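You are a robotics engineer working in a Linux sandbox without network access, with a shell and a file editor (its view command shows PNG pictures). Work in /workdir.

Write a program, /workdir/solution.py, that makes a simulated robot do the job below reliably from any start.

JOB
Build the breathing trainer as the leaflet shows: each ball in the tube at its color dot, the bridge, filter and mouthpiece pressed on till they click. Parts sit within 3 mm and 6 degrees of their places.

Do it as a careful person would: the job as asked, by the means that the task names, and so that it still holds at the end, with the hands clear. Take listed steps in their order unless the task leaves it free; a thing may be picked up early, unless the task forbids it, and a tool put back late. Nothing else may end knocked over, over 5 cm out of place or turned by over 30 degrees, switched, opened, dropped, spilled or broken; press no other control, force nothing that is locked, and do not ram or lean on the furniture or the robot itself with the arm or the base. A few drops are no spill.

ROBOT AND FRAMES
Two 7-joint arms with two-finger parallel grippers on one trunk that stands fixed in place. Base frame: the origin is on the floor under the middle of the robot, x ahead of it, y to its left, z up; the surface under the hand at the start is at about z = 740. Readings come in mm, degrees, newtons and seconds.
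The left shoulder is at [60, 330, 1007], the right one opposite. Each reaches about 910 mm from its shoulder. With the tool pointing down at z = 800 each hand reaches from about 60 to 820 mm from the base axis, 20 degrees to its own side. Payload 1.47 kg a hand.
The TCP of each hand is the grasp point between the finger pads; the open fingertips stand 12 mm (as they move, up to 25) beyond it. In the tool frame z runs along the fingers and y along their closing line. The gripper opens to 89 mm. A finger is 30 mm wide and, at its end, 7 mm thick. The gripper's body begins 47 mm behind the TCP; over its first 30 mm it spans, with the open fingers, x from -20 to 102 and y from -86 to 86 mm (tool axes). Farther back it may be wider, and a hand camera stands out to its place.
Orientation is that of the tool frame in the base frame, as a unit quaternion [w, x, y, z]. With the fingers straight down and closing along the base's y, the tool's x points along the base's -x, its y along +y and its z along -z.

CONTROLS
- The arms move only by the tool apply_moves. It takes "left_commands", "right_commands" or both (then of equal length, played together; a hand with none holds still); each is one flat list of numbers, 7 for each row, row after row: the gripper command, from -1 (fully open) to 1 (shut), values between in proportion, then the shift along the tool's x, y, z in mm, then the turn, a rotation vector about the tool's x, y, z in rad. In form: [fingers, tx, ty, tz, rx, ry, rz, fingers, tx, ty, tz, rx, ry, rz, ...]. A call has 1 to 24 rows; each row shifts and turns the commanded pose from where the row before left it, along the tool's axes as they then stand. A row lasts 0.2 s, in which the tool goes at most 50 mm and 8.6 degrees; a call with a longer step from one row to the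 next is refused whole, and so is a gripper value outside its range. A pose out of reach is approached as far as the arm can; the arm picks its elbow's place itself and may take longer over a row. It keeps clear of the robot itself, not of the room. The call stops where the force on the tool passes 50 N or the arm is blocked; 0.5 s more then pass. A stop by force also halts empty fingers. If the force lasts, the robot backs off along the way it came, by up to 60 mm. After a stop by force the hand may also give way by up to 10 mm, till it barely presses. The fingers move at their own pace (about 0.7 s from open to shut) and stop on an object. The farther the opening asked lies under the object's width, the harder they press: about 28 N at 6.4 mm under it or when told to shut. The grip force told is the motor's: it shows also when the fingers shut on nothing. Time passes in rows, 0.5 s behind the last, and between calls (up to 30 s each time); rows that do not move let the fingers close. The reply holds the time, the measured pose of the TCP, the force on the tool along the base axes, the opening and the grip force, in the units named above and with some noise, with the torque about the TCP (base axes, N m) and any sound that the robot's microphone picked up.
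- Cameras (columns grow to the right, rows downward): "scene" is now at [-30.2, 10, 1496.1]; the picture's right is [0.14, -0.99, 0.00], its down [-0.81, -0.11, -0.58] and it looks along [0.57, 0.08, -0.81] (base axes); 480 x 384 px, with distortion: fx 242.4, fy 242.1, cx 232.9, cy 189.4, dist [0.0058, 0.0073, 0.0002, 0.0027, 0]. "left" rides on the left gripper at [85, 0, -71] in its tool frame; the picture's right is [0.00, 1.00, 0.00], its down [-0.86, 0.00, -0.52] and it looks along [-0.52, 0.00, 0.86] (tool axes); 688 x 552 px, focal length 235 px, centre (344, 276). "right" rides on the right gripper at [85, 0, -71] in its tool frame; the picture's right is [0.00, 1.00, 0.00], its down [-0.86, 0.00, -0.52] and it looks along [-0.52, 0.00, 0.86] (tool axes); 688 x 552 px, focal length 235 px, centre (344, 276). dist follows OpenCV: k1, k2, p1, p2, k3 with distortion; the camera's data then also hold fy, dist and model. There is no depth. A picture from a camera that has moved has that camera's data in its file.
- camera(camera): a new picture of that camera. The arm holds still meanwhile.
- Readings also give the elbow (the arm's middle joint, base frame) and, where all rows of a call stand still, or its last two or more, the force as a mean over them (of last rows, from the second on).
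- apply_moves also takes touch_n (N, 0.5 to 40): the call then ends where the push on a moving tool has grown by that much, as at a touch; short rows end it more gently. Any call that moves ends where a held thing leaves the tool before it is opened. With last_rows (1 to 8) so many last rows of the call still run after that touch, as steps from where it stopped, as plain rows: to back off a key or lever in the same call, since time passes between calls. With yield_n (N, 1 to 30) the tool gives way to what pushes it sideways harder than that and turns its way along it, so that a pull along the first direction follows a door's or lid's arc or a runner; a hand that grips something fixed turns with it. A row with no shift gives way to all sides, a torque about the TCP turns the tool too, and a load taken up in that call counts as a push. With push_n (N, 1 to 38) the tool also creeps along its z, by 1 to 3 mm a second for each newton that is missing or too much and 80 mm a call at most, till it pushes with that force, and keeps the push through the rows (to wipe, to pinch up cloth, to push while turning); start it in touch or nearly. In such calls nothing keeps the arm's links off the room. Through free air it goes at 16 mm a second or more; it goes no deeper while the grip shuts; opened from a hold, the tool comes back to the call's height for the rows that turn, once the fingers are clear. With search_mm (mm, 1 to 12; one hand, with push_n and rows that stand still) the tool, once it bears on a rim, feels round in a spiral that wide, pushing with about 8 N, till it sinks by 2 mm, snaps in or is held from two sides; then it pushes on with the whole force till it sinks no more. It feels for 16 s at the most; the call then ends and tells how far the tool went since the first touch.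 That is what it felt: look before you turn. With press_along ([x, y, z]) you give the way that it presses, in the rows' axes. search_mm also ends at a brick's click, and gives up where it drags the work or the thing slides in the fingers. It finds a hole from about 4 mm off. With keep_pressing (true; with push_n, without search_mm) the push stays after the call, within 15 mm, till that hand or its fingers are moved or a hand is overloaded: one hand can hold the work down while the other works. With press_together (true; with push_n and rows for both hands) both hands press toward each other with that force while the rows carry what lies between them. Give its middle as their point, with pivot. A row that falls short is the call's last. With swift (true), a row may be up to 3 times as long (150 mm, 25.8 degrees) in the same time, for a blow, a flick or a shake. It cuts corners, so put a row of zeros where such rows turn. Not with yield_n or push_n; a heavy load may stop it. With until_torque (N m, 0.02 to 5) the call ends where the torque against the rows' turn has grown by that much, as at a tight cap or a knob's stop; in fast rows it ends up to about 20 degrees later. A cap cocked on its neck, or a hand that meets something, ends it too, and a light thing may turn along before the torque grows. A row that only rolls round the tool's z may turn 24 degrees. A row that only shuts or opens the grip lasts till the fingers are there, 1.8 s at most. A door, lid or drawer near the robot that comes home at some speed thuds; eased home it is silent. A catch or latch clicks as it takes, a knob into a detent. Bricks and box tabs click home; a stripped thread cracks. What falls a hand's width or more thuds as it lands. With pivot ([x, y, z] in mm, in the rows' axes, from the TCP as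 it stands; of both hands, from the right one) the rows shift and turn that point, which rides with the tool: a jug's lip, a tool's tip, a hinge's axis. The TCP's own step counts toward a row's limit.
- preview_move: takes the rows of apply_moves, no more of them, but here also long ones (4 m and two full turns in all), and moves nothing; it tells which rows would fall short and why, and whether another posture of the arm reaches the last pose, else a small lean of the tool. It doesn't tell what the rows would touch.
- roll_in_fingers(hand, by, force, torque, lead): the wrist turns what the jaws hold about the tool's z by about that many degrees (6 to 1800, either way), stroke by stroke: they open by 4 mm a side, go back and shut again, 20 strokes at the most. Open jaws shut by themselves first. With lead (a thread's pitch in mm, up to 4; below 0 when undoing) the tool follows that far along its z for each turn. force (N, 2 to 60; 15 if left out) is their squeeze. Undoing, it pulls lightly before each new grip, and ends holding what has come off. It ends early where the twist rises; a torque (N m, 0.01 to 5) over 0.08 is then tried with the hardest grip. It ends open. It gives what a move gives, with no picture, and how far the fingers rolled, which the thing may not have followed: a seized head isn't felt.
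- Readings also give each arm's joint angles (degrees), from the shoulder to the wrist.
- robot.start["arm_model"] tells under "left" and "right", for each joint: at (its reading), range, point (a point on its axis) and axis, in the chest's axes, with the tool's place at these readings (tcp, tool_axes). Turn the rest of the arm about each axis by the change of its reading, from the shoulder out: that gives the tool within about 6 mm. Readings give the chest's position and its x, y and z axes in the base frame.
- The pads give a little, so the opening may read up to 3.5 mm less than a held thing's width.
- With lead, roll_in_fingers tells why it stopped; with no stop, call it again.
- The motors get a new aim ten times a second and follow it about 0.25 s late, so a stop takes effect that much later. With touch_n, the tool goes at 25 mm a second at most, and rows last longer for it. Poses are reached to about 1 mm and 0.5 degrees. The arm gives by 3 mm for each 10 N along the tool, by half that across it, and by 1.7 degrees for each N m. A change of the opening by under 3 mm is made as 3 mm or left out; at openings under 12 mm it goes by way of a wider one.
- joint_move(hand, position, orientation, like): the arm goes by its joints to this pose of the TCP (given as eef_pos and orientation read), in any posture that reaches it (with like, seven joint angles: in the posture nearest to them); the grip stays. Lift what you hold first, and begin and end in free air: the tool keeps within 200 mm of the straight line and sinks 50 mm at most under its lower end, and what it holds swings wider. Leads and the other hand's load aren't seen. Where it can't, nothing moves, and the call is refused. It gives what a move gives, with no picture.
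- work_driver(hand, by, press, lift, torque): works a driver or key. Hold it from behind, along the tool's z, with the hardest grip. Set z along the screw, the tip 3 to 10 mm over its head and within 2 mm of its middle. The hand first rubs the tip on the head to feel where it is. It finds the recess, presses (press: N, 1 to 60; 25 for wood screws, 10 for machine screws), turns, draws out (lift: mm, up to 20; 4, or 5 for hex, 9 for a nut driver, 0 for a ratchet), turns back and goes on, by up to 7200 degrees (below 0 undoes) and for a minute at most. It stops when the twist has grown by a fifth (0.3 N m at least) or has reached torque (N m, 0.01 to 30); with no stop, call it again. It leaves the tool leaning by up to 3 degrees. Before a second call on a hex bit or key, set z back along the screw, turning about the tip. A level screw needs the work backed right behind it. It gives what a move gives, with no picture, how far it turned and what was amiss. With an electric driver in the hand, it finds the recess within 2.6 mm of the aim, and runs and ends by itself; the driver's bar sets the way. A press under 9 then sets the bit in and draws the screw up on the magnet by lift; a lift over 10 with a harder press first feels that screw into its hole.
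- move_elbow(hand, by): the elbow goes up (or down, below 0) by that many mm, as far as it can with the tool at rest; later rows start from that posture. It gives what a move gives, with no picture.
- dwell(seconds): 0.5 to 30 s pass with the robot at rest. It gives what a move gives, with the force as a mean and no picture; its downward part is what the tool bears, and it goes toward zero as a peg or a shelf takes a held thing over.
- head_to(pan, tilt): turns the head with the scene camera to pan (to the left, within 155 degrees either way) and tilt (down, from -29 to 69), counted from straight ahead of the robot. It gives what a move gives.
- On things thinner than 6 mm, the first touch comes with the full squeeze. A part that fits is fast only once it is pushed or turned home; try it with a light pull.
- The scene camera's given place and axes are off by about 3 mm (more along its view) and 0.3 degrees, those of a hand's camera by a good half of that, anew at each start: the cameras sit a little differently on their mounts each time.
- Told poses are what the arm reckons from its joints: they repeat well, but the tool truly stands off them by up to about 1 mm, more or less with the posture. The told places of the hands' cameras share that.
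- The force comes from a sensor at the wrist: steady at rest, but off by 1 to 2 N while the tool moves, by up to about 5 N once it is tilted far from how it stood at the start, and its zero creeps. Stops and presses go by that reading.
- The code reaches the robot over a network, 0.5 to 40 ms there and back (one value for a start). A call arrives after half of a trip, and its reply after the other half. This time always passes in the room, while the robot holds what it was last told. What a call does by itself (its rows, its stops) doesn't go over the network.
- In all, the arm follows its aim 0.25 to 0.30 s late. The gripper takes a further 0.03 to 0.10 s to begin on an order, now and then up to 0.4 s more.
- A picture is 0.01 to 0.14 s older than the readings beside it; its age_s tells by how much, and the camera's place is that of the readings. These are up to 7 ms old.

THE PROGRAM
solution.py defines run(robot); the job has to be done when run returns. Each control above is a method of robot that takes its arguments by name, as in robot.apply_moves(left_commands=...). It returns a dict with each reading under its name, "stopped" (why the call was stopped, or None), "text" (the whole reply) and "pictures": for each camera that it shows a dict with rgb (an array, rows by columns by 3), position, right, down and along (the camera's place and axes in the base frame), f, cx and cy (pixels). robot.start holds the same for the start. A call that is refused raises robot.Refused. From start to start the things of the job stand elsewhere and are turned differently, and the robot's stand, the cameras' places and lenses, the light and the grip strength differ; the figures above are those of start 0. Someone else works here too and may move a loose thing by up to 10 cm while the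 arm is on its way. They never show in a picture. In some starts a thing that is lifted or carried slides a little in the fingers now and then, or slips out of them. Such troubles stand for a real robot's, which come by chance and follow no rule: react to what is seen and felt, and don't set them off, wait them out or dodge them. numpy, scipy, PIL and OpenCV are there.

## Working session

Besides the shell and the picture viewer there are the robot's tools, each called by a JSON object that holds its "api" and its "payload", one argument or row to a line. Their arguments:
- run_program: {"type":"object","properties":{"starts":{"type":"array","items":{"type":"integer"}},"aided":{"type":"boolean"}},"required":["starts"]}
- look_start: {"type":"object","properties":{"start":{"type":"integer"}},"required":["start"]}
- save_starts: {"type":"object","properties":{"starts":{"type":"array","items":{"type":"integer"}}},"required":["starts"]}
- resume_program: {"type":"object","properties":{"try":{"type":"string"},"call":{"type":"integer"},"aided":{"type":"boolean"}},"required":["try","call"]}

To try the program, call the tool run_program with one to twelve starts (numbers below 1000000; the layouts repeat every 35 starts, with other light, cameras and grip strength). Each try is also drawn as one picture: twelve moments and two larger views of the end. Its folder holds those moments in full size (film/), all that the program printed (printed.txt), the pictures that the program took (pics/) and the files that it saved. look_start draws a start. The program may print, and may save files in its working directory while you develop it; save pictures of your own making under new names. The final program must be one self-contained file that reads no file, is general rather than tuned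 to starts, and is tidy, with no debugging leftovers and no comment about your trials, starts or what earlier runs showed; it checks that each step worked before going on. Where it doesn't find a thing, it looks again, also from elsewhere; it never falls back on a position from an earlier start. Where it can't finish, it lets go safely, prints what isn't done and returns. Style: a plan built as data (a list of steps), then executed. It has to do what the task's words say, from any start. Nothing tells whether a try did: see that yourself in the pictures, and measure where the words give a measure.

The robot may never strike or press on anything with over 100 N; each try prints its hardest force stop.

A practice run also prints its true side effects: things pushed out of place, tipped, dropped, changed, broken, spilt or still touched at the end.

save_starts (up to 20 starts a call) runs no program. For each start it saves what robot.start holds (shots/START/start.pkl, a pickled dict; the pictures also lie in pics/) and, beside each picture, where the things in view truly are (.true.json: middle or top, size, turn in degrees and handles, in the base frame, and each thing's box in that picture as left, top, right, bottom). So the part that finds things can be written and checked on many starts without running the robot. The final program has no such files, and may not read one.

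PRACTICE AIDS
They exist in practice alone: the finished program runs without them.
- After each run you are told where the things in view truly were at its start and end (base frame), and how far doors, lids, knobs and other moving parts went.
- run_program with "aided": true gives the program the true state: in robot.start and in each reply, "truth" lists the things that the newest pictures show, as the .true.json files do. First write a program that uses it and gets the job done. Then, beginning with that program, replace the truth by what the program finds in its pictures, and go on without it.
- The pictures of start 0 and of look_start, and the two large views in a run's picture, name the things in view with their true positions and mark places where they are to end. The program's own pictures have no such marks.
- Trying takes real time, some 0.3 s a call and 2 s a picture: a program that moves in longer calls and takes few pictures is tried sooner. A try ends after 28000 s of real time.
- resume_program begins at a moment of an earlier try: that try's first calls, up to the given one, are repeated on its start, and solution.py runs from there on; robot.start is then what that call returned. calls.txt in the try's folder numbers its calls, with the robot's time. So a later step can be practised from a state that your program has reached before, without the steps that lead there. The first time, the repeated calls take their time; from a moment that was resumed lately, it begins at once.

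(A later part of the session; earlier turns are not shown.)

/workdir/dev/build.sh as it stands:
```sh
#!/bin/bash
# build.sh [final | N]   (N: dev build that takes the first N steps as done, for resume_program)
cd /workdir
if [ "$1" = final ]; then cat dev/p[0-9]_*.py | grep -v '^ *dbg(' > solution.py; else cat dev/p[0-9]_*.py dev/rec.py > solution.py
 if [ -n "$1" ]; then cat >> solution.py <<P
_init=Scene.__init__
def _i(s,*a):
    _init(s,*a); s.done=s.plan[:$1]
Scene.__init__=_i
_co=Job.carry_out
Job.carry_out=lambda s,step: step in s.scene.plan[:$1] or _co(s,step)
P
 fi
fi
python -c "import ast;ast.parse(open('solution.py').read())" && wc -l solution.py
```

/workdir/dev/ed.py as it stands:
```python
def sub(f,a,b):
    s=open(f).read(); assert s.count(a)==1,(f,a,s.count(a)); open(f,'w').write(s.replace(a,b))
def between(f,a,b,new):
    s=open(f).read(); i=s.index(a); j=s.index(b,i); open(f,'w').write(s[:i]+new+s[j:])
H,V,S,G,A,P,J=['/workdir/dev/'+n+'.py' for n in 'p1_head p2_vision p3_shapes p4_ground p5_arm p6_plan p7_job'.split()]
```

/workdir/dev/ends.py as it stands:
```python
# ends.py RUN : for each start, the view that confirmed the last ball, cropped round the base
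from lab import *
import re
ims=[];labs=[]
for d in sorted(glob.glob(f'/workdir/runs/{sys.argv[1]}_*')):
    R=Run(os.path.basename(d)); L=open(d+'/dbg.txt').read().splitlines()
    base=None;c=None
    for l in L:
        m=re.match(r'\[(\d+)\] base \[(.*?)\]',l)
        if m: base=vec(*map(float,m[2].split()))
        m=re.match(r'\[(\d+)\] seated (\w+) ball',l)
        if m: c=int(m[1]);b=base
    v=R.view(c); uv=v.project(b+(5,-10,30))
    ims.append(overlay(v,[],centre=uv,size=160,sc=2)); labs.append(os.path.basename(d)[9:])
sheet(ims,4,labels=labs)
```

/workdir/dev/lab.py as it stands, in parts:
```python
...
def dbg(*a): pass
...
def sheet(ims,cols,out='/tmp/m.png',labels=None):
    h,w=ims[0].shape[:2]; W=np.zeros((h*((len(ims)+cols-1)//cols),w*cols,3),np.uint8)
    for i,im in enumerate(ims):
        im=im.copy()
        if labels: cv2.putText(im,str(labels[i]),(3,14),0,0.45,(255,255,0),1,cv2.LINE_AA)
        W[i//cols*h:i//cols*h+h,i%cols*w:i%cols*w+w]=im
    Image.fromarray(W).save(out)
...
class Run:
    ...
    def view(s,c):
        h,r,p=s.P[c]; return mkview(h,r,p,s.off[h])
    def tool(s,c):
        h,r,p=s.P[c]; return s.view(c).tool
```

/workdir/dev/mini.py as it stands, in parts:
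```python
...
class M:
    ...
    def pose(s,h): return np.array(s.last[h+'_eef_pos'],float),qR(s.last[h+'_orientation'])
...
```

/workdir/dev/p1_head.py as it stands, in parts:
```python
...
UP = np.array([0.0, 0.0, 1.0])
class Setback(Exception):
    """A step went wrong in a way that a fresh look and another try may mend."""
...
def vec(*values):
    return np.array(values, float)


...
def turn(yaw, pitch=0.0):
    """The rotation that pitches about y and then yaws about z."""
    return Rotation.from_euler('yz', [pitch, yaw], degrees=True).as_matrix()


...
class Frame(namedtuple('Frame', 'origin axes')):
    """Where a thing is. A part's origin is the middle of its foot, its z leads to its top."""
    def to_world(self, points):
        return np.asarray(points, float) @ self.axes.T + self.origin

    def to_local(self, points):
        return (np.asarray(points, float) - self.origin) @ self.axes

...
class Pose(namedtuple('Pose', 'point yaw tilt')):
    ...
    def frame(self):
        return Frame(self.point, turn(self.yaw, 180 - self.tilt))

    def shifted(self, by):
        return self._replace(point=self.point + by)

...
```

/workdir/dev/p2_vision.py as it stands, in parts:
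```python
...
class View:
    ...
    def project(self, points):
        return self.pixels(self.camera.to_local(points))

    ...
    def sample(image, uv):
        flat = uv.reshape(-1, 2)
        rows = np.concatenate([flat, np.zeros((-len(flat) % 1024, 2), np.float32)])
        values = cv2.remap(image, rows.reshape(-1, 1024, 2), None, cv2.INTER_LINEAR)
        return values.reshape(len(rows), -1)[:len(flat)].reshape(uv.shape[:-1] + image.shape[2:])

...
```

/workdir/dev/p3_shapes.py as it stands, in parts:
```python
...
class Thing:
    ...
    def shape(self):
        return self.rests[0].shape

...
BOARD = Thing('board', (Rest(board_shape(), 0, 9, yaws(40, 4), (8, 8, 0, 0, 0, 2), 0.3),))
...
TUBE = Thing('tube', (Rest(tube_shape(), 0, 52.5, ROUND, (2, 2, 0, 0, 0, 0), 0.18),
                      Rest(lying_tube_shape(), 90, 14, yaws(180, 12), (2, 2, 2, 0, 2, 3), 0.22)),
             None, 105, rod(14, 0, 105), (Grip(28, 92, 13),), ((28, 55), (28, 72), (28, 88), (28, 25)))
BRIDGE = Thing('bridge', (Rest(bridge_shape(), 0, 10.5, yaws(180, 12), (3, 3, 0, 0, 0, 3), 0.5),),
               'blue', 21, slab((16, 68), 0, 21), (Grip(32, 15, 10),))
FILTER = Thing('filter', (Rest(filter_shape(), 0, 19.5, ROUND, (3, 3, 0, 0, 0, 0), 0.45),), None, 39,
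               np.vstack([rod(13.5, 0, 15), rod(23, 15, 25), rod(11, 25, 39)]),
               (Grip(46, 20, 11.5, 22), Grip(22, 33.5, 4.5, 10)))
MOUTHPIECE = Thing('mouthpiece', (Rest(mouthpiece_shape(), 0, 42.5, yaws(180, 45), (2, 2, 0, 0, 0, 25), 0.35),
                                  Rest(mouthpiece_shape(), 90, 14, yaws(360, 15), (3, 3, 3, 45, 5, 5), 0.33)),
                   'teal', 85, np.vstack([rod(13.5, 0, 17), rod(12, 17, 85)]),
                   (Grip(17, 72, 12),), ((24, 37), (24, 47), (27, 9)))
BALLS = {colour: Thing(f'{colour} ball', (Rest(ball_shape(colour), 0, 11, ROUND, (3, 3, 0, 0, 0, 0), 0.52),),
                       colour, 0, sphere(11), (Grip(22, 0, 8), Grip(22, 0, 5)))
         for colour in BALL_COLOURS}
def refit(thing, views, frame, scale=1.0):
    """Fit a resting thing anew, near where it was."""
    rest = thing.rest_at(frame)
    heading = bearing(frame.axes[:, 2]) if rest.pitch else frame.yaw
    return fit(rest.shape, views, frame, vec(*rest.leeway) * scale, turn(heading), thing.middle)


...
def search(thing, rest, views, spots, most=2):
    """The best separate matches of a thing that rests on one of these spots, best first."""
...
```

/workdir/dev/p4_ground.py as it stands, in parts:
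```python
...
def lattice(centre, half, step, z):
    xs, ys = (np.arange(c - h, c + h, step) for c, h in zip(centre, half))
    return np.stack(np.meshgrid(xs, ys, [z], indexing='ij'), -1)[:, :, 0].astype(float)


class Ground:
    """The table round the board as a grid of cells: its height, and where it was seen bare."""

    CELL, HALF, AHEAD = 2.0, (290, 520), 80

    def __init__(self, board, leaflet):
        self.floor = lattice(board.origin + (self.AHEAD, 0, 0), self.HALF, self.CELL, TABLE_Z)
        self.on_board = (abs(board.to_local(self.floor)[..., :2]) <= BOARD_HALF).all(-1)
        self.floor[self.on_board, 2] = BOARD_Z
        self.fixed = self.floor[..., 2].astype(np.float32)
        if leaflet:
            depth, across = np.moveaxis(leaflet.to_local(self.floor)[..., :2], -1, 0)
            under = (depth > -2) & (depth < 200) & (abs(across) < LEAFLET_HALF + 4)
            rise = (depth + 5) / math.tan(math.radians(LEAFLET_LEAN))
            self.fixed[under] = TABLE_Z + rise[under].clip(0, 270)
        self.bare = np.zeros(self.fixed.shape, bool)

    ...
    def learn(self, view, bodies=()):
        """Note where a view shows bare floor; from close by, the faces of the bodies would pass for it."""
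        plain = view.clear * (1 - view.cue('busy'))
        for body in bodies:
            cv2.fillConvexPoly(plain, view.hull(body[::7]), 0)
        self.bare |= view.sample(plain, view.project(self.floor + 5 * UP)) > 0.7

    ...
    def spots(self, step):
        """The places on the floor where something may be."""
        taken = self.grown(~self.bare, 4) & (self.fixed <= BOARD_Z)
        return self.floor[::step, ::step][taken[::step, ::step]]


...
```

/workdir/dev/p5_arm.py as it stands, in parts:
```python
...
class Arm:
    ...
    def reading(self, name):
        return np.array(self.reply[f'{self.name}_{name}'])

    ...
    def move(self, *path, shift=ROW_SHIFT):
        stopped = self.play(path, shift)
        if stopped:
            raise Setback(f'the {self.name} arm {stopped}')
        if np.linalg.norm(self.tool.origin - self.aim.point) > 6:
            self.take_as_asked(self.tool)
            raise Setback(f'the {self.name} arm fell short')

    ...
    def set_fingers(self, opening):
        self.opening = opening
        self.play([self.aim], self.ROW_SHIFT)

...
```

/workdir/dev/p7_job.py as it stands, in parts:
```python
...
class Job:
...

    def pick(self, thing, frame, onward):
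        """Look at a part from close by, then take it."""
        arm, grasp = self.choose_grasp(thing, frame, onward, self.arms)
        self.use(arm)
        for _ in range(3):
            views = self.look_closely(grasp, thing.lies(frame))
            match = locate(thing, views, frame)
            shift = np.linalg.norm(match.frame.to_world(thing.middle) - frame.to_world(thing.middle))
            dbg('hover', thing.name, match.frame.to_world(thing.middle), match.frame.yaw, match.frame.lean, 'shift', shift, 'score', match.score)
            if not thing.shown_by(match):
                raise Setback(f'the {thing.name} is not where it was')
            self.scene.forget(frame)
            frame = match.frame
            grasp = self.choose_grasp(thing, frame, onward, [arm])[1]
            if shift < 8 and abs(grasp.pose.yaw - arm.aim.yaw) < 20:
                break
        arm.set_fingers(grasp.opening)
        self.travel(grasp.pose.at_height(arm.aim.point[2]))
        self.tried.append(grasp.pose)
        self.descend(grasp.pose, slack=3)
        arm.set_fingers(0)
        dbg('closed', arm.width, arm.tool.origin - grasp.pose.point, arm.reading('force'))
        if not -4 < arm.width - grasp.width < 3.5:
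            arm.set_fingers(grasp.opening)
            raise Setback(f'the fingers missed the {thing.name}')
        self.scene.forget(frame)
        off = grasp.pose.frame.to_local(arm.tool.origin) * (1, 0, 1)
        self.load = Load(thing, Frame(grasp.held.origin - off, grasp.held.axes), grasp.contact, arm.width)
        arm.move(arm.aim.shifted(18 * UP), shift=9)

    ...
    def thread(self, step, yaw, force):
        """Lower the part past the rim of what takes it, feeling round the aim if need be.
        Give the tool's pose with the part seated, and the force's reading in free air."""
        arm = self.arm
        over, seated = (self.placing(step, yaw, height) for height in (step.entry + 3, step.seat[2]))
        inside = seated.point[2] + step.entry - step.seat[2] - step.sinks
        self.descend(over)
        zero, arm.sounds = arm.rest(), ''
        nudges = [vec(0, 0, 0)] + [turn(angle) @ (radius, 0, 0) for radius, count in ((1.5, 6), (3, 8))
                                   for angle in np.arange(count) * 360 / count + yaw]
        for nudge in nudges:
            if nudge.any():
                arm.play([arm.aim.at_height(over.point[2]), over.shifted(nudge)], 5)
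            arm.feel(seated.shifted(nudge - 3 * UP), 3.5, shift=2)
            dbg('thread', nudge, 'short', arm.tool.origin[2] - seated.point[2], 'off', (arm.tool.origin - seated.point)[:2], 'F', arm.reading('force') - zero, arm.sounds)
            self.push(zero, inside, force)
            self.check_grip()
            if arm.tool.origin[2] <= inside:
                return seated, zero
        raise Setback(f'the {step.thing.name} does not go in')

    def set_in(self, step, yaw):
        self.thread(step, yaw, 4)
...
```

```bash
cd /workdir/dev && python - <<'E'
from ed import *
sub(J,'''        arm.set_fingers(0)
        dbg('closed', arm.width, arm.tool.origin - grasp.pose.point, arm.reading('force'))
        if not -4 < arm.width - grasp.width < 3.5:
            arm.set_fingers(grasp.opening)
            raise Setback(f'the fingers missed the {thing.name}')
''','''        if not self.shut_on(grasp):
            arm.move(arm.aim.shifted(3 * UP))      # the fingertips may have caught the ring that a ball sits in
            if not self.shut_on(grasp):
                raise Setback(f'the fingers missed the {thing.name}')
''')
sub(J,'''    def pick(self, thing, frame, onward):
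''','''    def shut_on(self, grasp):
        """Shut the fingers, and open them again unless they hold what they should; tell whether they do."""
        self.arm.set_fingers(0)
        dbg('closed', self.arm.width, self.arm.tool.origin - grasp.pose.point, self.arm.reading('force'))
        holds = -3 < self.arm.width - grasp.width < 1.4
        if not holds:
            self.arm.set_fingers(grasp.opening)
        return holds

    def pick(self, thing, frame, onward):
''')
sub(J,'''                return seated, zero
        raise''','''                return seated, zero
            if arm.tool.origin[2] > over.point[2] - 0.5:      # higher than the rim: it has tipped in the fingers
                break
        raise''')
sub(G,'2.0, (290, 520), 80','2.0, (290, 720), 80')
E
cd /workdir && cat > /tmp/a.py <<'E'
from lab import *
import re,time
for d in sorted(glob.glob('/workdir/runs/02[34]_*')):
    R=Run(os.path.basename(d)); L=open(d+'/dbg.txt').read()
    bo=Frame(vec(*map(float,re.search(r'overview \[.*?\] \S+ \[(.*?)\]',L)[1].split())),np.eye(3))
    m=re.search(r'leaflet \[(.*?)\] (\S+)',L); lf=Frame(vec(*map(float,m[1].split())),turn(float(m[2])))
    cs=[c for c in sorted(R.P) if R.P[c][0]!='scene'][:4]; views=[R.view(c) for c in cs]
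    g=Ground(bo,lf)
    for v in views: g.learn(v)
    out=[];t=time.time()
    for thing in (*BALLS.values(),BRIDGE,FILTER,MOUTHPIECE,TUBE):
        for rest in thing.rests:
            sp=g.spots(3 if len(rest.yaws)>4 else 2); sp=sp[abs(sp[:,1]-bo.origin[1])>400]
            ms=search(thing,rest,views,sp,2)
            if ms: out.append(f'{thing.name[:3]}{ms[0].score/rest.sure:.2f}'+(str(ms[0].frame.origin[:2].round()) if ms[0].score>rest.sure else ''))
    print(d[-3:],' '.join(out),round(time.time()-t))
E
dev/py /tmp/a.py
```

```text
219 red0.81 yel0.45 gre0.67 bri0.22 fil0.52 tub0.69 tub1.07[180. 763.] 13
220 red0.84 yel0.50 gre0.68 bri0.16 fil0.52 tub0.70 tub1.10[178. 617.] 11
221 red0.74 yel0.57 gre0.68 bri0.26 fil0.41 tub0.71 tub1.06[222. 659.] 12
222 red0.83 yel0.47 gre0.68 bri0.20 fil0.50 tub0.65 tub1.09[129. 668.] 11
223 red0.71 yel0.51 gre0.69 bri0.27 fil0.54 tub0.71 tub0.99 12
224 red0.66 yel0.54 gre0.68 bri0.24 fil0.57 tub0.68 tub1.05[130. 655.] 13
225 red0.78 yel0.47 gre0.70 bri0.20 fil0.54 tub0.77 tub0.97 12
241 red0.79 yel0.60 gre0.66 bri0.20 fil0.54 tub0.73 tub1.06[127. 655.] 12
226 red0.84 yel0.50 gre0.69 bri0.22 fil0.55 tub0.70 tub0.98 13
227 red0.76 yel0.51 gre0.71 bri0.22 fil0.50 tub0.69 tub1.10[179. 552.] 12
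228 red0.62 yel0.48 gre0.67 bri0.26 fil0.53 tub0.71 tub1.04[177. 606.] 13
229 red0.83 yel0.49 gre0.67 bri0.19 fil0.52 tub0.72 tub1.12[128. 711.] 12
230 red0.74 yel0.53 gre0.67 bri0.16 fil0.51 tub0.54 tub1.11[131. 561.] 14
231 red0.70 yel0.55 gre0.68 bri0.23 fil0.57 tub0.66 tub1.08[131. 660.] 12
232 red0.65 yel0.50 gre0.66 bri0.21 fil0.53 tub0.71 tub1.13[121. 715.] 13
233 red0.79 yel0.54 gre0.68 bri0.19 fil0.57 tub0.58 tub1.06[135. 656.] 11
```

```bash
cd /workdir && cat > /tmp/a.py <<'E'
from lab import *
import re
ims=[]
for key in ('024_start229','023_start221','024_start227'):
    R=Run(key); L=open(R.dir+'/dbg.txt').read()
    bo=vec(*map(float,re.search(r'overview \[.*?\] \S+ \[(.*?)\]',L)[1].split()))
    cs=[c for c in sorted(R.P) if R.P[c][0]!='scene'][:4]
    g=lattice(bo,(400,1000),2,740)[::-1,::-1]; acc=np.zeros(g.shape); n=np.zeros(g.shape[:2])+1e-3
    for c in cs:
        v=R.view(c); uv=v.project(g); w=v.sample(v.clear,uv)*(v.camera.to_local(g)[...,2]>30); acc+=v.sample(v.rgb,uv)*w[...,None]; n+=w
    im=(acc/n[...,None]).clip(0,255).astype(np.uint8).copy()
    for y in range(-900,1000,100): cv2.putText(im,str(y),(int(500-y/2)-10,395),0,0.35,(255,0,255)); cv2.line(im,(int(500-y/2),300),(int(500-y/2),385),(255,0,255))
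    for x in range(-300,400,100): cv2.putText(im,str(x),(0,int(200-x/2)),0,0.35,(255,0,255)); cv2.line(im,(30,int(200-x/2)),(200,int(200-x/2)),(255,0,255))
    ims.append(im)
sheet(ims,1)
E
dev/py /tmp/a.py
```

```text
(no output)
```

View /tmp/m.png

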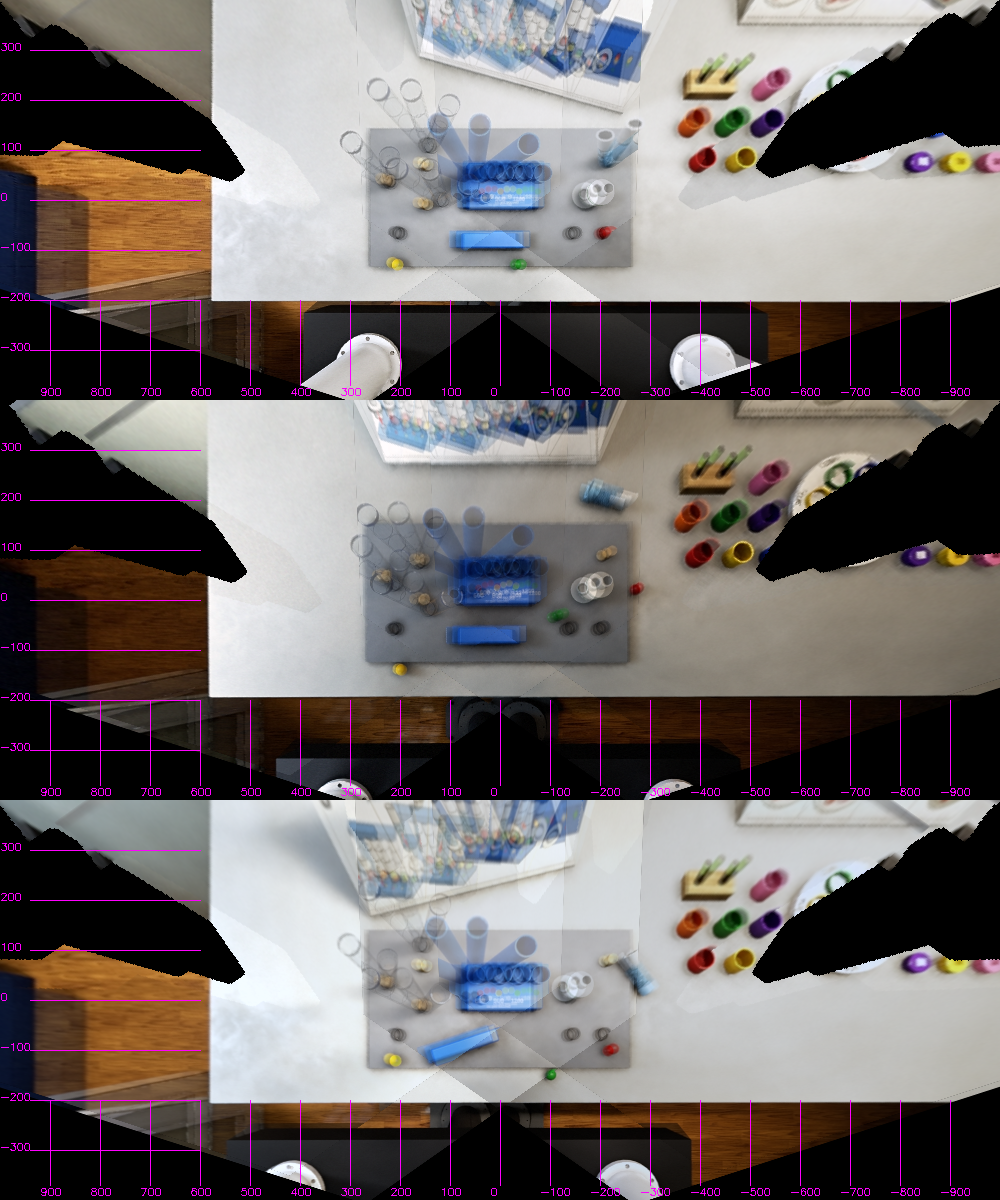

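```bash
cd /workdir/dev && python - <<'E'
from ed import *
sub(G,'CELL, HALF, AHEAD = 2.0, (290, 720), 80','CELL = 2.0\n    MIDDLE, HALF = (88, -75, 0), (290, 650)     # of the table\'s top, from the middle of the board')
sub(G,'board.origin + (self.AHEAD, 0, 0)','board.origin + self.MIDDLE')
E
cd /workdir && git diff --stat 2>/dev/null | tail -1; cat > /tmp/a.py <<'E'
from lab import *
import re,time
for d in sorted(glob.glob('/workdir/runs/02[34]_*'))[::2]:
    R=Run(os.path.basename(d)); L=open(d+'/dbg.txt').read()
    bo=Frame(vec(*map(float,re.search(r'overview \[.*?\] \S+ \[(.*?)\]',L)[1].split())),np.eye(3))
    m=re.search(r'leaflet \[(.*?)\] (\S+)',L); lf=Frame(vec(*map(float,m[1].split())),turn(float(m[2])))
    cs=[c for c in sorted(R.P) if R.P[c][0]!='scene'][:4]; views=[R.view(c) for c in cs]
    bo=refit(BOARD,views,bo,0.4).frame
    g=Ground(bo,lf)
    for v in views: g.learn(v)
    out=[];t=time.time()
    for thing in (TUBE,):
        for rest in thing.rests:
            sp=g.spots(3 if len(rest.yaws)>4 else 2); sp=sp[(abs(sp[:,1]-bo.origin[1])>380)|(sp[:,0]<bo.origin[0]-170)]
            ms=search(thing,rest,views,sp,2)
            if ms: out.append(f'{thing.name[:3]}{ms[0].score/rest.sure:.2f}'+(str((ms[0].frame.to_world(thing.middle)-bo.origin).round())))
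    print(d[-3:],' '.join(out),round(time.time()-t))
E
dev/py /tmp/a.py; dev/build.sh
```

```text
219 tub0.69[ 141. -444.   44.] tub0.83[ 170. -476.    4.] 8
221 tub0.72[ 144. -443.   44.] tub0.85[ 174. -474.    5.] 7
223 tub0.71[ 143. -444.   44.] tub0.89[ 172. -475.    5.] 7
225 tub0.77[ 145. -444.   44.] tub0.78[ 176. -477.    6.] 6
226 tub0.69[  68. -394.   44.] tub0.75[ 173. -477.    5.] 8
228 tub0.71[ 143. -442.   44.] tub0.84[ 173. -475.    4.] 8
230 tub0.63[  35. -401.   44.] tub0.84[-194.  580.    6.] 10
232 tub0.70[ 142. -444.   44.] tub0.78[ 171. -475.    5.] 7
1719 solution.py
```

{"api": "run_program", "payload": {
  "starts": [235,236,238,240,242,243,244,264]
}}

```text
start 235: the program ran to its end; ended at 531 s after 422 calls; force stops 0; side effects: none; picture: runs/025_start235/film.png
truly, at the start (base frame, mm): air tube middle [502.0, 9.0, 801.0], turned -142.0 degrees; float ball middle [243.0, -257.0, 751.0], turned -93.0 degrees; air tube middle [420.0, 140.0, 801.0], turned -90.0 degrees; float ball middle [290.0, 151.0, 760.0], turned 73.0 degrees; air tube middle [385.0, 41.0, 801.0], turned -59.0 degrees; float ball middle [347.0, -289.0, 760.0], turned 97.0 degrees; top bridge middle [276.0, -99.0, 759.0], turned 132.0 degrees; air filter middle [405.0, -220.0, 768.0], turned -90.0 degrees; hose mouthpiece middle [479.0, -385.0, 753.0], turned -57.0 degrees; day cup middle [530.0, -453.0, 755.0], turned -90.0 degrees; day cup middle [460.0, -474.0, 755.0], turned -90.0 degrees; trainer base middle [408.0, -80.0, 809.0], turned -90.0 degrees; timer battery middle [610.0, -467.0, 769.0], turned -90.0 degrees; trainer kit board middle [390.0, -80.0, 750.0], turned -90.0 degrees; day cup middle [530.0, -525.0, 755.0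], turned -90.0 degrees; day cup middle [460.0, -547.0, 755.0], turned -90.0 degrees
truly, at the end (base frame, mm): air tube middle [430.0, -62.0, 817.0], turned -97.0 degrees; float ball middle [430.0, -62.0, 776.0], turned -93.0 degrees; air tube middle [429.0, -129.0, 817.0], turned -60.0 degrees; float ball middle [430.0, -96.0, 776.0], turned -17.0 degrees; air tube middle [429.0, -96.0, 817.0], turned 75.0 degrees; float ball middle [430.0, -130.0, 776.0], turned 104.0 degrees; top bridge middle [429.0, -79.0, 873.0], turned 90.0 degrees; air filter middle [385.0, -28.0, 785.0], turned -76.0 degrees; hose mouthpiece middle [385.0, -27.0, 834.0], turned 90.0 degrees; day cup middle [460.0, -474.0, 755.0], turned -90.0 degrees; day cup middle [530.0, -453.0, 755.0], turned -90.0 degrees; day cup middle [460.0, -547.0, 755.0], turned -90.0 degrees; day cup middle [530.0, -525.0, 755.0], turned -90.0 degrees; timer battery middle [610.0, -467.0, 769.0], turned -90.0 degrees; trainer base middle [409.0, -79.0, 809.0], turned -90.0 degrees; day cup middle [460.0, -620.0, 755.0], turned -90.0 degrees
tube at the red dot: the right arm fell short

start 236: the program ran to its end; ended at 475 s after 361 calls; force stops 0; side effects: none; picture: runs/025_start236/film.png
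truly, at the start (base frame, mm): air tube middle [523.0, 133.0, 801.0], turned 80.0 degrees; float ball middle [328.0, -303.0, 751.0], turned 167.0 degrees; air tube middle [420.0, 190.0, 801.0], turned -90.0 degrees; float ball middle [336.0, 187.0, 760.0], turned 131.0 degrees; air tube middle [375.0, 120.0, 801.0], turned -90.0 degrees; float ball middle [287.0, -139.0, 760.0], turned -8.0 degrees; top bridge middle [305.0, -10.0, 759.0], turned -90.0 degrees; air filter middle [391.0, -158.0, 768.0], turned 138.0 degrees; hose mouthpiece middle [467.0, -339.0, 753.0], turned -170.0 degrees; day cup middle [530.0, -403.0, 755.0], turned -90.0 degrees; day cup middle [460.0, -424.0, 755.0], turned -90.0 degrees; timer battery middle [610.0, -417.0, 769.0], turned -90.0 degrees; trainer base middle [408.0, -30.0, 809.0], turned -90.0 degrees; trainer kit board middle [390.0, -30.0, 750.0], turned -90.0 degrees; day cup middle [530.0, -475.0, 755.0], turned -90.0 degrees; battery block middle [610.0, -440.0, 749.0], turned -90.0 degrees
truly, at the end (base frame, mm): air tube middle [430.0, -47.0, 817.0], turned 95.0 degrees; air tube middle [430.0, -81.0, 817.0], turned -76.0 degrees; air tube middle [430.0, -13.0, 817.0], turned -60.0 degrees; float ball middle [430.0, -81.0, 776.0], turned 53.0 degrees; top bridge middle [430.0, -30.0, 873.0], turned -90.0 degrees; air filter middle [386.0, 21.0, 785.0], turned 18.0 degrees; hose mouthpiece middle [386.0, 21.0, 834.0], turned 89.0 degrees; day cup middle [460.0, -424.0, 755.0], turned -90.0 degrees; day cup middle [460.0, -497.0, 755.0], turned -90.0 degrees; day cup middle [530.0, -403.0, 755.0], turned -90.0 degrees; day cup middle [530.0, -475.0, 755.0], turned -90.0 degrees; day cup middle [460.0, -570.0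, 755.0], turned -90.0 degrees; timer battery middle [610.0, -417.0, 769.0], turned -90.0 degrees; day cup middle [530.0, -547.0, 755.0], turned -90.0 degrees; timer battery middle [610.0, -463.0, 769.0], turned -90.0 degrees; battery block middle [610.0, -440.0, 749.0], turned -90.0 degrees

start 238: the program ran to its end; ended at 503 s after 397 calls; force stops 0; side effects: none; picture: runs/025_start238/film.png
truly, at the start (base frame, mm): air tube middle [510.0, 26.0, 801.0], turned -2.0 degrees; float ball middle [343.0, -304.0, 760.0], turned 88.0 degrees; air tube middle [420.0, 140.0, 801.0], turned -90.0 degrees; float ball middle [294.0, 114.0, 760.0], turned -1.0 degrees; air tube middle [369.0, 46.0, 801.0], turned -173.0 degrees; float ball middle [265.0, -233.0, 760.0], turned 14.0 degrees; top bridge middle [287.0, -60.0, 759.0], turned -61.0 degrees; air filter middle [406.0, -251.0, 768.0], turned 15.0 degrees; hose mouthpiece middle [452.0, -323.0, 762.0], turned -44.0 degrees; trainer base middle [408.0, -80.0, 809.0], turned -90.0 degrees; trainer kit board middle [390.0, -80.0, 750.0], turned -90.0 degrees; day cup middle [530.0, -453.0, 755.0], turned -90.0 degrees; day cup middle [460.0, -474.0, 755.0], turned -90.0 degrees; timer battery middle [610.0, -467.0, 769.0], turned -90.0 degrees; breathing trainer leaflet middle [735.0, -81.0, 873.0], turned -98.0 degrees; day cup middle [530.0, -525.0, 755.0], turned -90.0 degrees
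truly, at the end (base frame, mm): air tube middle [433.0, -95.0, 817.0], turned 29.0 degrees; air tube middle [435.0, -128.0, 817.0], turned -72.0 degrees; float ball middle [434.0, -95.0, 776.0], turned -21.0 degrees; air tube middle [432.0, -61.0, 817.0], turned -141.0 degrees; float ball middle [436.0, -128.0, 776.0], turned 76.0 degrees; top bridge middle [433.0, -78.0, 873.0], turned -87.0 degrees; air filter middle [386.0, -28.0, 785.0], turned 48.0 degrees; hose mouthpiece middle [387.0, -28.0, 834.0], turned -89.0 degrees; day cup middle [460.0, -474.0, 755.0], turned -90.0 degrees; day cup middle [530.0, -453.0, 755.0], turned -90.0 degrees; day cup middle [460.0, -547.0, 755.0], turned -90.0 degrees; day cup middle [530.0, -525.0, 755.0], turned -90.0 degrees; timer battery middle [610.0, -467.0, 769.0], turned -90.0 degrees; trainer base middle [413.0, -78.0, 809.0], turned -88.0 degrees; day cup middle [460.0, -620.0, 755.0], turned -90.0 degrees; timer battery middle [610.0, -513.0, 769.0], turned -90.0 degrees
bridge on the tubes: the bridge is not where it was

start 240: the program ran to its end; ended at 464 s after 362 calls; force stops 0; side effects: none; picture: runs/025_start240/film.png
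truly, at the start (base frame, mm): air tube middle [534.0, 43.0, 801.0], turned -65.0 degrees; float ball middle [344.0, -288.0, 760.0], turned 161.0 degrees; air tube middle [470.0, 190.0, 801.0], turned -90.0 degrees; float ball middle [342.0, 155.0, 760.0], turned -132.0 degrees; air tube middle [425.0, 120.0, 801.0], turned -90.0 degrees; float ball middle [324.0, -182.0, 760.0], turned 41.0 degrees; top bridge middle [350.0, 17.0, 759.0], turned -124.0 degrees; air filter middle [471.0, -154.0, 768.0], turned 16.0 degrees; hose mouthpiece middle [537.0, -231.0, 762.0], turned 90.0 degrees; trainer base middle [458.0, -30.0, 809.0], turned -90.0 degrees; trainer kit board middle [440.0, -30.0, 750.0], turned -90.0 degrees; breathing trainer leaflet middle [790.0, -89.0, 873.0], turned -71.0 degrees; day cup middle [510.0, -424.0, 755.0], turned -90.0 degrees; day cup middle [580.0, -403.0, 755.0], turned -90.0 degrees; timer battery middle [660.0, -417.0, 769.0], turned -90.0 degrees
truly, at the end (base frame, mm): air tube middle [479.0, -13.0, 817.0], turned -34.0 degrees; air tube middle [479.0, -81.0, 817.0], turned -75.0 degrees; float ball middle [478.0, -47.0, 776.0], turned -163.0 degrees; air tube middle [479.0, -47.0, 817.0], turned -90.0 degrees; float ball middle [480.0, -81.0, 776.0], turned 99.0 degrees; top bridge middle [479.0, -30.0, 873.0], turned -90.0 degrees; air filter middle [435.0, 22.0, 785.0], turned -84.0 degrees; hose mouthpiece middle [435.0, 23.0, 833.0], turned -88.0 degrees; day cup middle [510.0, -424.0, 755.0], turned -90.0 degrees; day cup middle [510.0, -497.0, 755.0], turned -90.0 degrees; day cup middle [580.0, -403.0, 755.0], turned -90.0 degrees; day cup middle [580.0, -475.0, 755.0], turned -90.0 degrees; day cup middle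 [510.0, -570.0, 755.0], turned -90.0 degrees; day cup middle [580.0, -547.0, 755.0], turned -90.0 degrees; timer battery middle [660.0, -417.0, 769.0], turned -90.0 degrees; timer battery middle [660.0, -463.0, 769.0], turned -90.0 degrees

start 242: the program ran to its end; ended at 460 s after 357 calls; force stops 0; side effects: none; picture: runs/025_start242/film.png
truly, at the start (base frame, mm): air tube middle [505.0, 85.0, 801.0], turned 153.0 degrees; float ball middle [296.0, -205.0, 760.0], turned -151.0 degrees; air tube middle [420.0, 240.0, 801.0], turned -90.0 degrees; float ball middle [298.0, 240.0, 760.0], turned -167.0 degrees; air tube middle [392.0, 151.0, 801.0], turned -1.0 degrees; float ball middle [264.0, -127.0, 760.0], turned -75.0 degrees; top bridge middle [276.0, 13.0, 759.0], turned -111.0 degrees; air filter middle [406.0, -147.0, 768.0], turned -88.0 degrees; hose mouthpiece middle [429.0, -213.0, 762.0], turned -70.0 degrees; trainer base middle [408.0, 20.0, 809.0], turned -90.0 degrees; trainer kit board middle [390.0, 20.0, 750.0], turned -90.0 degrees; breathing trainer leaflet middle [743.0, 143.0, 873.0], turned -84.0 degrees; day cup middle [460.0, -374.0, 755.0], turned -90.0 degrees; day cup middle [530.0, -353.0, 755.0], turned -90.0 degrees
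truly, at the end (base frame, mm): air tube middle [430.0, 37.0, 817.0], turned -178.0 degrees; float ball middle [430.0, 38.0, 776.0], turned -13.0 degrees; air tube middle [430.0, -30.0, 817.0], turned -90.0 degrees; float ball middle [430.0, 4.0, 776.0], turned 58.0 degrees; air tube middle [429.0, 4.0, 817.0], turned 14.0 degrees; float ball middle [431.0, -30.0, 776.0], turned 8.0 degrees; top bridge middle [429.0, 21.0, 873.0], turned -90.0 degrees; air filter middle [386.0, 72.0, 785.0], turned -59.0 degrees; hose mouthpiece middle [385.0, 74.0, 834.0], turned 91.0 degrees; day cup middle [460.0, -374.0, 755.0], turned -90.0 degrees; day cup middle [460.0, -447.0, 755.0], turned -90.0 degrees; day cup middle [530.0, -353.0, 755.0], turned -90.0 degrees; day cup middle [530.0, -425.0, 755.0], turned -90.0 degrees; day cup middle [460.0, -520.0, 755.0], turned -90.0 degrees; day cup middle [530.0, -497.0, 755.0], turned -90.0 degrees; timer battery middle [610.0, -367.0, 769.0], turned -90.0 degrees

start 243: the program ran to its end; ended at 455 s after 347 calls; force stops 0; side effects: none; picture: runs/025_start243/film.png
truly, at the start (base frame, mm): air tube middle [504.0, 10.0, 801.0], turned -102.0 degrees; float ball middle [307.0, -308.0, 760.0], turned 96.0 degrees; air tube middle [377.0, 113.0, 801.0], turned 58.0 degrees; float ball middle [281.0, 94.0, 760.0], turned -61.0 degrees; air tube middle [352.0, 32.0, 801.0], turned -158.0 degrees; float ball middle [271.0, -221.0, 760.0], turned -160.0 degrees; top bridge middle [305.0, -60.0, 759.0], turned -90.0 degrees; air filter middle [377.0, -205.0, 768.0], turned 71.0 degrees; hose mouthpiece middle [437.0, -360.0, 757.0], turned -152.0 degrees; trainer base middle [408.0, -80.0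, 809.0], turned -90.0 degrees; trainer kit board middle [390.0, -80.0, 750.0], turned -90.0 degrees; day cup middle [460.0, -474.0, 755.0], turned -90.0 degrees; day cup middle [530.0, -453.0, 755.0], turned -90.0 degrees; timer battery middle [610.0, -467.0, 769.0], turned -90.0 degrees; day cup middle [530.0, -525.0, 755.0], turned -90.0 degrees; day cup middle [460.0, -547.0, 755.0], turned -90.0 degrees
truly, at the end (base frame, mm): air tube middle [431.0, -98.0, 817.0], turned -88.0 degrees; float ball middle [431.0, -64.0, 776.0], turned -146.0 degrees; air tube middle [430.0, -132.0, 817.0], turned 88.0 degrees; float ball middle [429.0, -98.0, 776.0], turned -109.0 degrees; air tube middle [431.0, -64.0, 817.0], turned -115.0 degrees; float ball middle [430.0, -132.0, 776.0], turned -102.0 degrees; top bridge middle [431.0, -81.0, 873.0], turned -91.0 degrees; air filter middle [388.0, -29.0, 785.0], turned 100.0 degrees; hose mouthpiece middle [388.0, -28.0, 834.0], turned -91.0 degrees; day cup middle [460.0, -474.0, 755.0], turned -90.0 degrees; day cup middle [530.0, -453.0, 755.0], turned -90.0 degrees; day cup middle [460.0, -547.0, 755.0], turned -90.0 degrees; day cup middle [530.0, -525.0, 755.0], turned -90.0 degrees; timer battery middle [610.0, -467.0, 769.0], turned -90.0 degrees; trainer base middle [411.0, -80.0, 809.0], turned -91.0 degrees; day cup middle [460.0, -620.0, 755.0], turned -90.0 degrees

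start 244: the program ran to its end; ended at 569 s after 444 calls; force stops 0; side effects: none; picture: runs/025_start244/film.png
truly, at the start (base frame, mm): air tube middle [470.0, 155.0, 801.0], turned 118.0 degrees; float ball middle [320.0, -180.0, 760.0], turned -90.0 degrees; air tube middle [404.0, 222.0, 801.0], turned 93.0 degrees; float ball middle [268.0, 203.0, 760.0], turned 170.0 degrees; air tube middle [337.0, 162.0, 801.0], turned 164.0 degrees; float ball middle [320.0, -120.0, 760.0], turned -90.0 degrees; top bridge middle [293.0, -19.0, 759.0], turned 62.0 degrees; air filter middle [413.0, -139.0, 768.0], turned -92.0 degrees; hose mouthpiece middle [516.0, -265.0, 753.0], turned 20.0 degrees; trainer base middle [408.0, 20.0, 809.0], turned -90.0 degrees; trainer kit board middle [390.0, 20.0, 750.0], turned -90.0 degrees; breathing trainer leaflet middle [728.0, 140.0, 873.0], turned -95.0 degrees; day cup middle [460.0, -374.0, 755.0], turned -90.0 degrees; day cup middle [530.0, -353.0, 755.0], turned -90.0 degrees
truly, at the end (base frame, mm): air tube middle [430.0, 35.0, 817.0], turned 148.0 degrees; float ball middle [430.0, 36.0, 776.0], turned -30.0 degrees; air tube middle [430.0, -32.0, 817.0], turned 106.0 degrees; float ball middle [429.0, 2.0, 776.0], turned 109.0 degrees; air tube middle [430.0, 1.0, 817.0], turned 179.0 degrees; float ball middle [430.0, -32.0, 776.0], turned -30.0 degrees; top bridge middle [430.0, 19.0, 873.0], turned 90.0 degrees; air filter middle [386.0, 70.0, 785.0], turned 175.0 degrees; hose mouthpiece middle [386.0, 70.0, 833.0], turned -90.0 degrees; day cup middle [460.0, -374.0, 755.0], turned -90.0 degrees; day cup middle [460.0, -447.0, 755.0], turned -90.0 degrees; day cup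 middle [530.0, -353.0, 755.0], turned -90.0 degrees; day cup middle [530.0, -425.0, 755.0], turned -90.0 degrees; day cup middle [460.0, -520.0, 755.0], turned -90.0 degrees; day cup middle [530.0, -497.0, 755.0], turned -90.0 degrees; timer battery middle [610.0, -367.0, 769.0], turned -90.0 degrees
filter on the port: the filter does not go in

start 264: the program ran to its end; ended at 439 s after 346 calls; force stops 0; side effects: none; picture: runs/025_start264/film.png
truly, at the start (base frame, mm): air tube middle [489.0, 211.0, 801.0], turned -72.0 degrees; float ball middle [320.0, -130.0, 760.0], turned -90.0 degrees; air tube middle [420.0, 290.0, 801.0], turned -90.0 degrees; float ball middle [262.0, 277.0, 760.0], turned -42.0 degrees; air tube middle [384.0, 186.0, 801.0], turned 73.0 degrees; float ball middle [259.0, 37.0, 760.0], turned 141.0 degrees; top bridge middle [305.0, 90.0, 759.0], turned -90.0 degrees; air filter middle [389.0, -104.0, 768.0], turned 19.0 degrees; hose mouthpiece middle [460.0, -140.0, 791.0], turned -90.0 degrees; trainer base middle [408.0, 70.0, 809.0], turned -90.0 degrees; trainer kit board middle [390.0, 70.0, 750.0], turned -90.0 degrees; breathing trainer leaflet middle [706.0, 5.0, 873.0], turned -106.0 degrees; day cup middle [460.0, -324.0, 755.0], turned -90.0 degrees; day cup middle [530.0, -303.0, 755.0], turned -90.0 degrees; timer battery middle [610.0, -317.0, 769.0], turned -90.0 degrees
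truly, at the end (base frame, mm): air tube middle [429.0, 53.0, 817.0], turned -56.0 degrees; air tube middle [430.0, 18.0, 817.0], turned -91.0 degrees; air tube middle [429.0, 86.0, 817.0], turned 103.0 degrees; top bridge middle [430.0, 70.0, 873.0], turned -90.0 degrees; air filter middle [385.0, 121.0, 785.0], turned 79.0 degrees; hose mouthpiece middle [385.0, 121.0, 834.0], turned -92.0 degrees; day cup middle [460.0, -324.0, 755.0], turned -90.0 degrees; day cup middle [460.0, -397.0, 755.0], turned -90.0 degrees; day cup middle [460.0, -470.0, 755.0], turned -90.0 degrees; day cup middle [530.0, -375.0, 755.0], turned -90.0 degrees; day cup middle [530.0, -303.0, 755.0], turned -90.0 degrees; day cup middle [530.0, -447.0, 755.0], turned -90.0 degrees; timer battery middle [610.0, -363.0, 769.0], turned -90.0 degrees; timer battery middle [610.0, -317.0, 769.0], turned -90.0 degrees; battery block middle [610.0, -340.0, 749.0], turned -90.0 degrees; day cup middle [603.0, -450.0, 755.0], turned -90.0 degrees
```

```bash
cd /workdir && dev/py dev/ends.py 025; grep -B9 -A4 SETBACK runs/025_start235/dbg.txt | cut -c1-190 | grep -v found; grep "survey" runs/025_start235/dbg.txt | cut -c1-330; echo; awk '/grasp filter/{p=1} p' runs/025_start244/dbg.txt | grep -v "travel\|found\|push\|stance" | cut -c1-150 | awk '/seated filter/{print; exit} {print}'; grep -h "closed 24.[01]" -B3 -A2 runs/025_start2[46]4/dbg.txt | grep -v travel | cut -c1-120
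```

```text
[55] down [ 0.19  0.55 -0.4 ] [-0.6  0.3  1.3]
[57] eased [-0.5  0.   0.9]
[81] grasp tube right cost 8.54 [384.35  41.33 852.76] -45.0 0 44 [ 0.    0.   11.76] refused 21
[83] travel right [384.35  41.33 897.76] -45.0 0 [  78.6   49.9  -57.5   76.5 -138.5  -75.7   65.9]
[85] hover tube [385.16  42.45 801.5 ] 0.0 0.0 shift 1.38 score 0.33
[86] grasp tube right cost 0.05 [385.16  42.45 852.76] -45.0 0 44 [ 0.    0.   11.76] refused 0
[88] travel right [385.16  42.45 897.8 ] -45.0 0 [  78.4   50.1  -57.4   76.2 -138.3  -75.6   65.8]
[90] closed 27.2 [ 0.34  0.35 -0.26] [-0.1  0.2  0.5]
[91] stance [np.float64(3.4679149988135096), np.float64(4.874863483039356)]
[93] SETBACK the right arm fell short
[95] spot True [ 468.64 -204.82  801.5 ] -60.0 0.0 7.9
[97] spot True [ 468.64 -204.82  801.5 ] -60.0 0.0 6.32
[98] travel right [ 468.63 -204.81  872.5 ] -60.0 0.0 [  58.5   40.1  -62.4  100.8 -140.6  -64.3   42.9]
[100] in hand tube foot off [ 0.47 -0.01  0.15] turn [-0.07 -0.26  0.  ] score 0.4 0.4 w 27.2 
[23] survey [('red ball', [242.0, -256.0, 751.0], 0), ('yellow ball', [290.0, 152.0, 760.0], 0), ('green ball', [346.0, -288.0, 760.0], 0), ('bridge', [276.0, -98.0, 760.0], 0), ('filter', [404.0, -220.0, 768.0], 0), ('mouthpiece', [478.0, -384.0, 752.0], 96), ('tube', [420.0, 140.0, 802.0], 0), ('tube', [502.0, 9.0, 802.0], 0),
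[127] survey [('red ball', [245.0, -257.0, 751.0], 0), ('yellow ball', [290.0, 152.0, 760.0], 0), ('green ball', [348.0, -288.0, 760.0], 0), ('bridge', [277.0, -99.0, 760.0], 0), ('filter', [406.0, -220.0, 768.0], 0), ('tube', [420.0, 140.0, 802.0], 0), ('tube', [503.0, 9.0, 802.0], 0), ('mouthpiece', [409.0, -284.0, 792.0], 0),

[293] grasp filter right cost 1.35 [ 408.39 -137.88  779.81] -15.0 22 62 [ 0.    0.   11.66] refused 0
[297] hover filter [ 412.39 -138.99  768.5 ] 0.0 0.0 shift 0.22 score 0.65
[298] grasp filter right cost 0.51 [ 408.18 -137.86  779.81] -15.0 22 62 [ 0.    0.   11.66] refused 0
[302] closed 45.6 [0.12 0.06 0.39] [-0.2  0.5  0.2]
[307] in hand filter foot off [-0.39 -0.    0.31] turn [-0.03  0.41  0.  ] score 0.46 0.46 w 45.6 
[307] base [408.9   19.53 749.  ] 0.32 0.71
[311] in hand filter foot off [-0.35  0.08  0.01] turn [ 0.08  0.31 -0.  ] score 0.45 0.44 w 45.6 
[311] base [409.43  19.25 749.  ] 0.44 0.65
[315] thread [0. 0. 0.] short 14.47 off [-1.33  0.55] F [-0.1 -0.1  0.3] 
[321] thread [1.5 0.  0. ] short 15.77 off [ 1.47 -0.45] F [-1.5  0.2  1.8] 
[324] SETBACK the filter does not go in
[326] spot True [ 388.35 -205.36  768.5 ] -180.0 22.72 7.42
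[330] down [1.04 0.1  3.17] [-0.2 -0.5  0.8]
[332] eased [ 0.1 -0.1  0.1]
[354] base [408.63  18.74 749.  ] 0.03 0.75
[354] survey [('mouthpiece', [467.0, -147.0, 792.0], 0), ('filter', [388.0, -205.0, 768.0], 0)]
[355] grasp filter right cost 6.11 [ 385.75 -201.54  779.81] -60.0 22 62 [ 0.    0.   11.66] refused 0
[361] hover filter [ 388.36 -204.96  768.5 ] -165.0 0.0 shift 0.56 score 0.63
[362] grasp filter right cost 2.24 [ 387.23 -200.74  779.81] -75.0 22 62 [ 0.    0.   11.66] refused 0
[366] closed 45.6 [ 0.17 -0.06 -0.41] [-0.3  0.5  0.2]
[371] in hand filter foot off [0.23 0.   0.37] turn [-0.16 -0.05 -0.  ] score 0.43 0.46 w 45.6 
[371] base [409.81  18.11 749.  ] 0.25 0.71
[375] in hand filter foot off [-0.79  0.07  0.09] turn [ 0.05  0.57 -0.  ] score 0.42 0.42 w 45.6 
[375] base [410.19  17.98 749.  ] 0.25 0.67
[379] thread [0. 0. 0.] short 11.69 off [-0.38  0.22] F [0.1 0.  0.4] 
[395] eased [0.  0.3 1.1]
[401] seated filter on the port [0.17 0.89 0.  ] 0.0 0.63
[186] hover red ball [ 319.77 -179.5   760.  ] 0.0 0.0 shift 0.91 score 0.8
[187] grasp red ball right cost 0.0 [ 319.77 -179.5   776.96] -60.0 0 38 [ 0.    0.   16.96] refused 0
[191] closed 24.0 [-0.27 -0.2  -0.26] [-2.1 -0.6 -0.1]
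[194] closed 21.6 [-0.17  0.1   2.94] [ 0.   0.  -0.1]
[195] stance [np.float64(179.08689796219917)]
--
[128] hover red ball [ 320.03 -128.94  760.  ] 0.0 0.0 shift 0.56 score 0.77
[129] grasp red ball right cost 0.09 [ 320.03 -128.94  776.96] -60.0 0 38 [ 0.    0.   16.96] refused 0
[133] closed 24.1 [-0.83  0.44 -0.66] [-2.7 -1.3  0. ]
[136] closed 21.6 [0.17 0.44 2.74] [-0.1 -0.2  0.2]
[137] stance [np.float64(179.91401435500836)]
```

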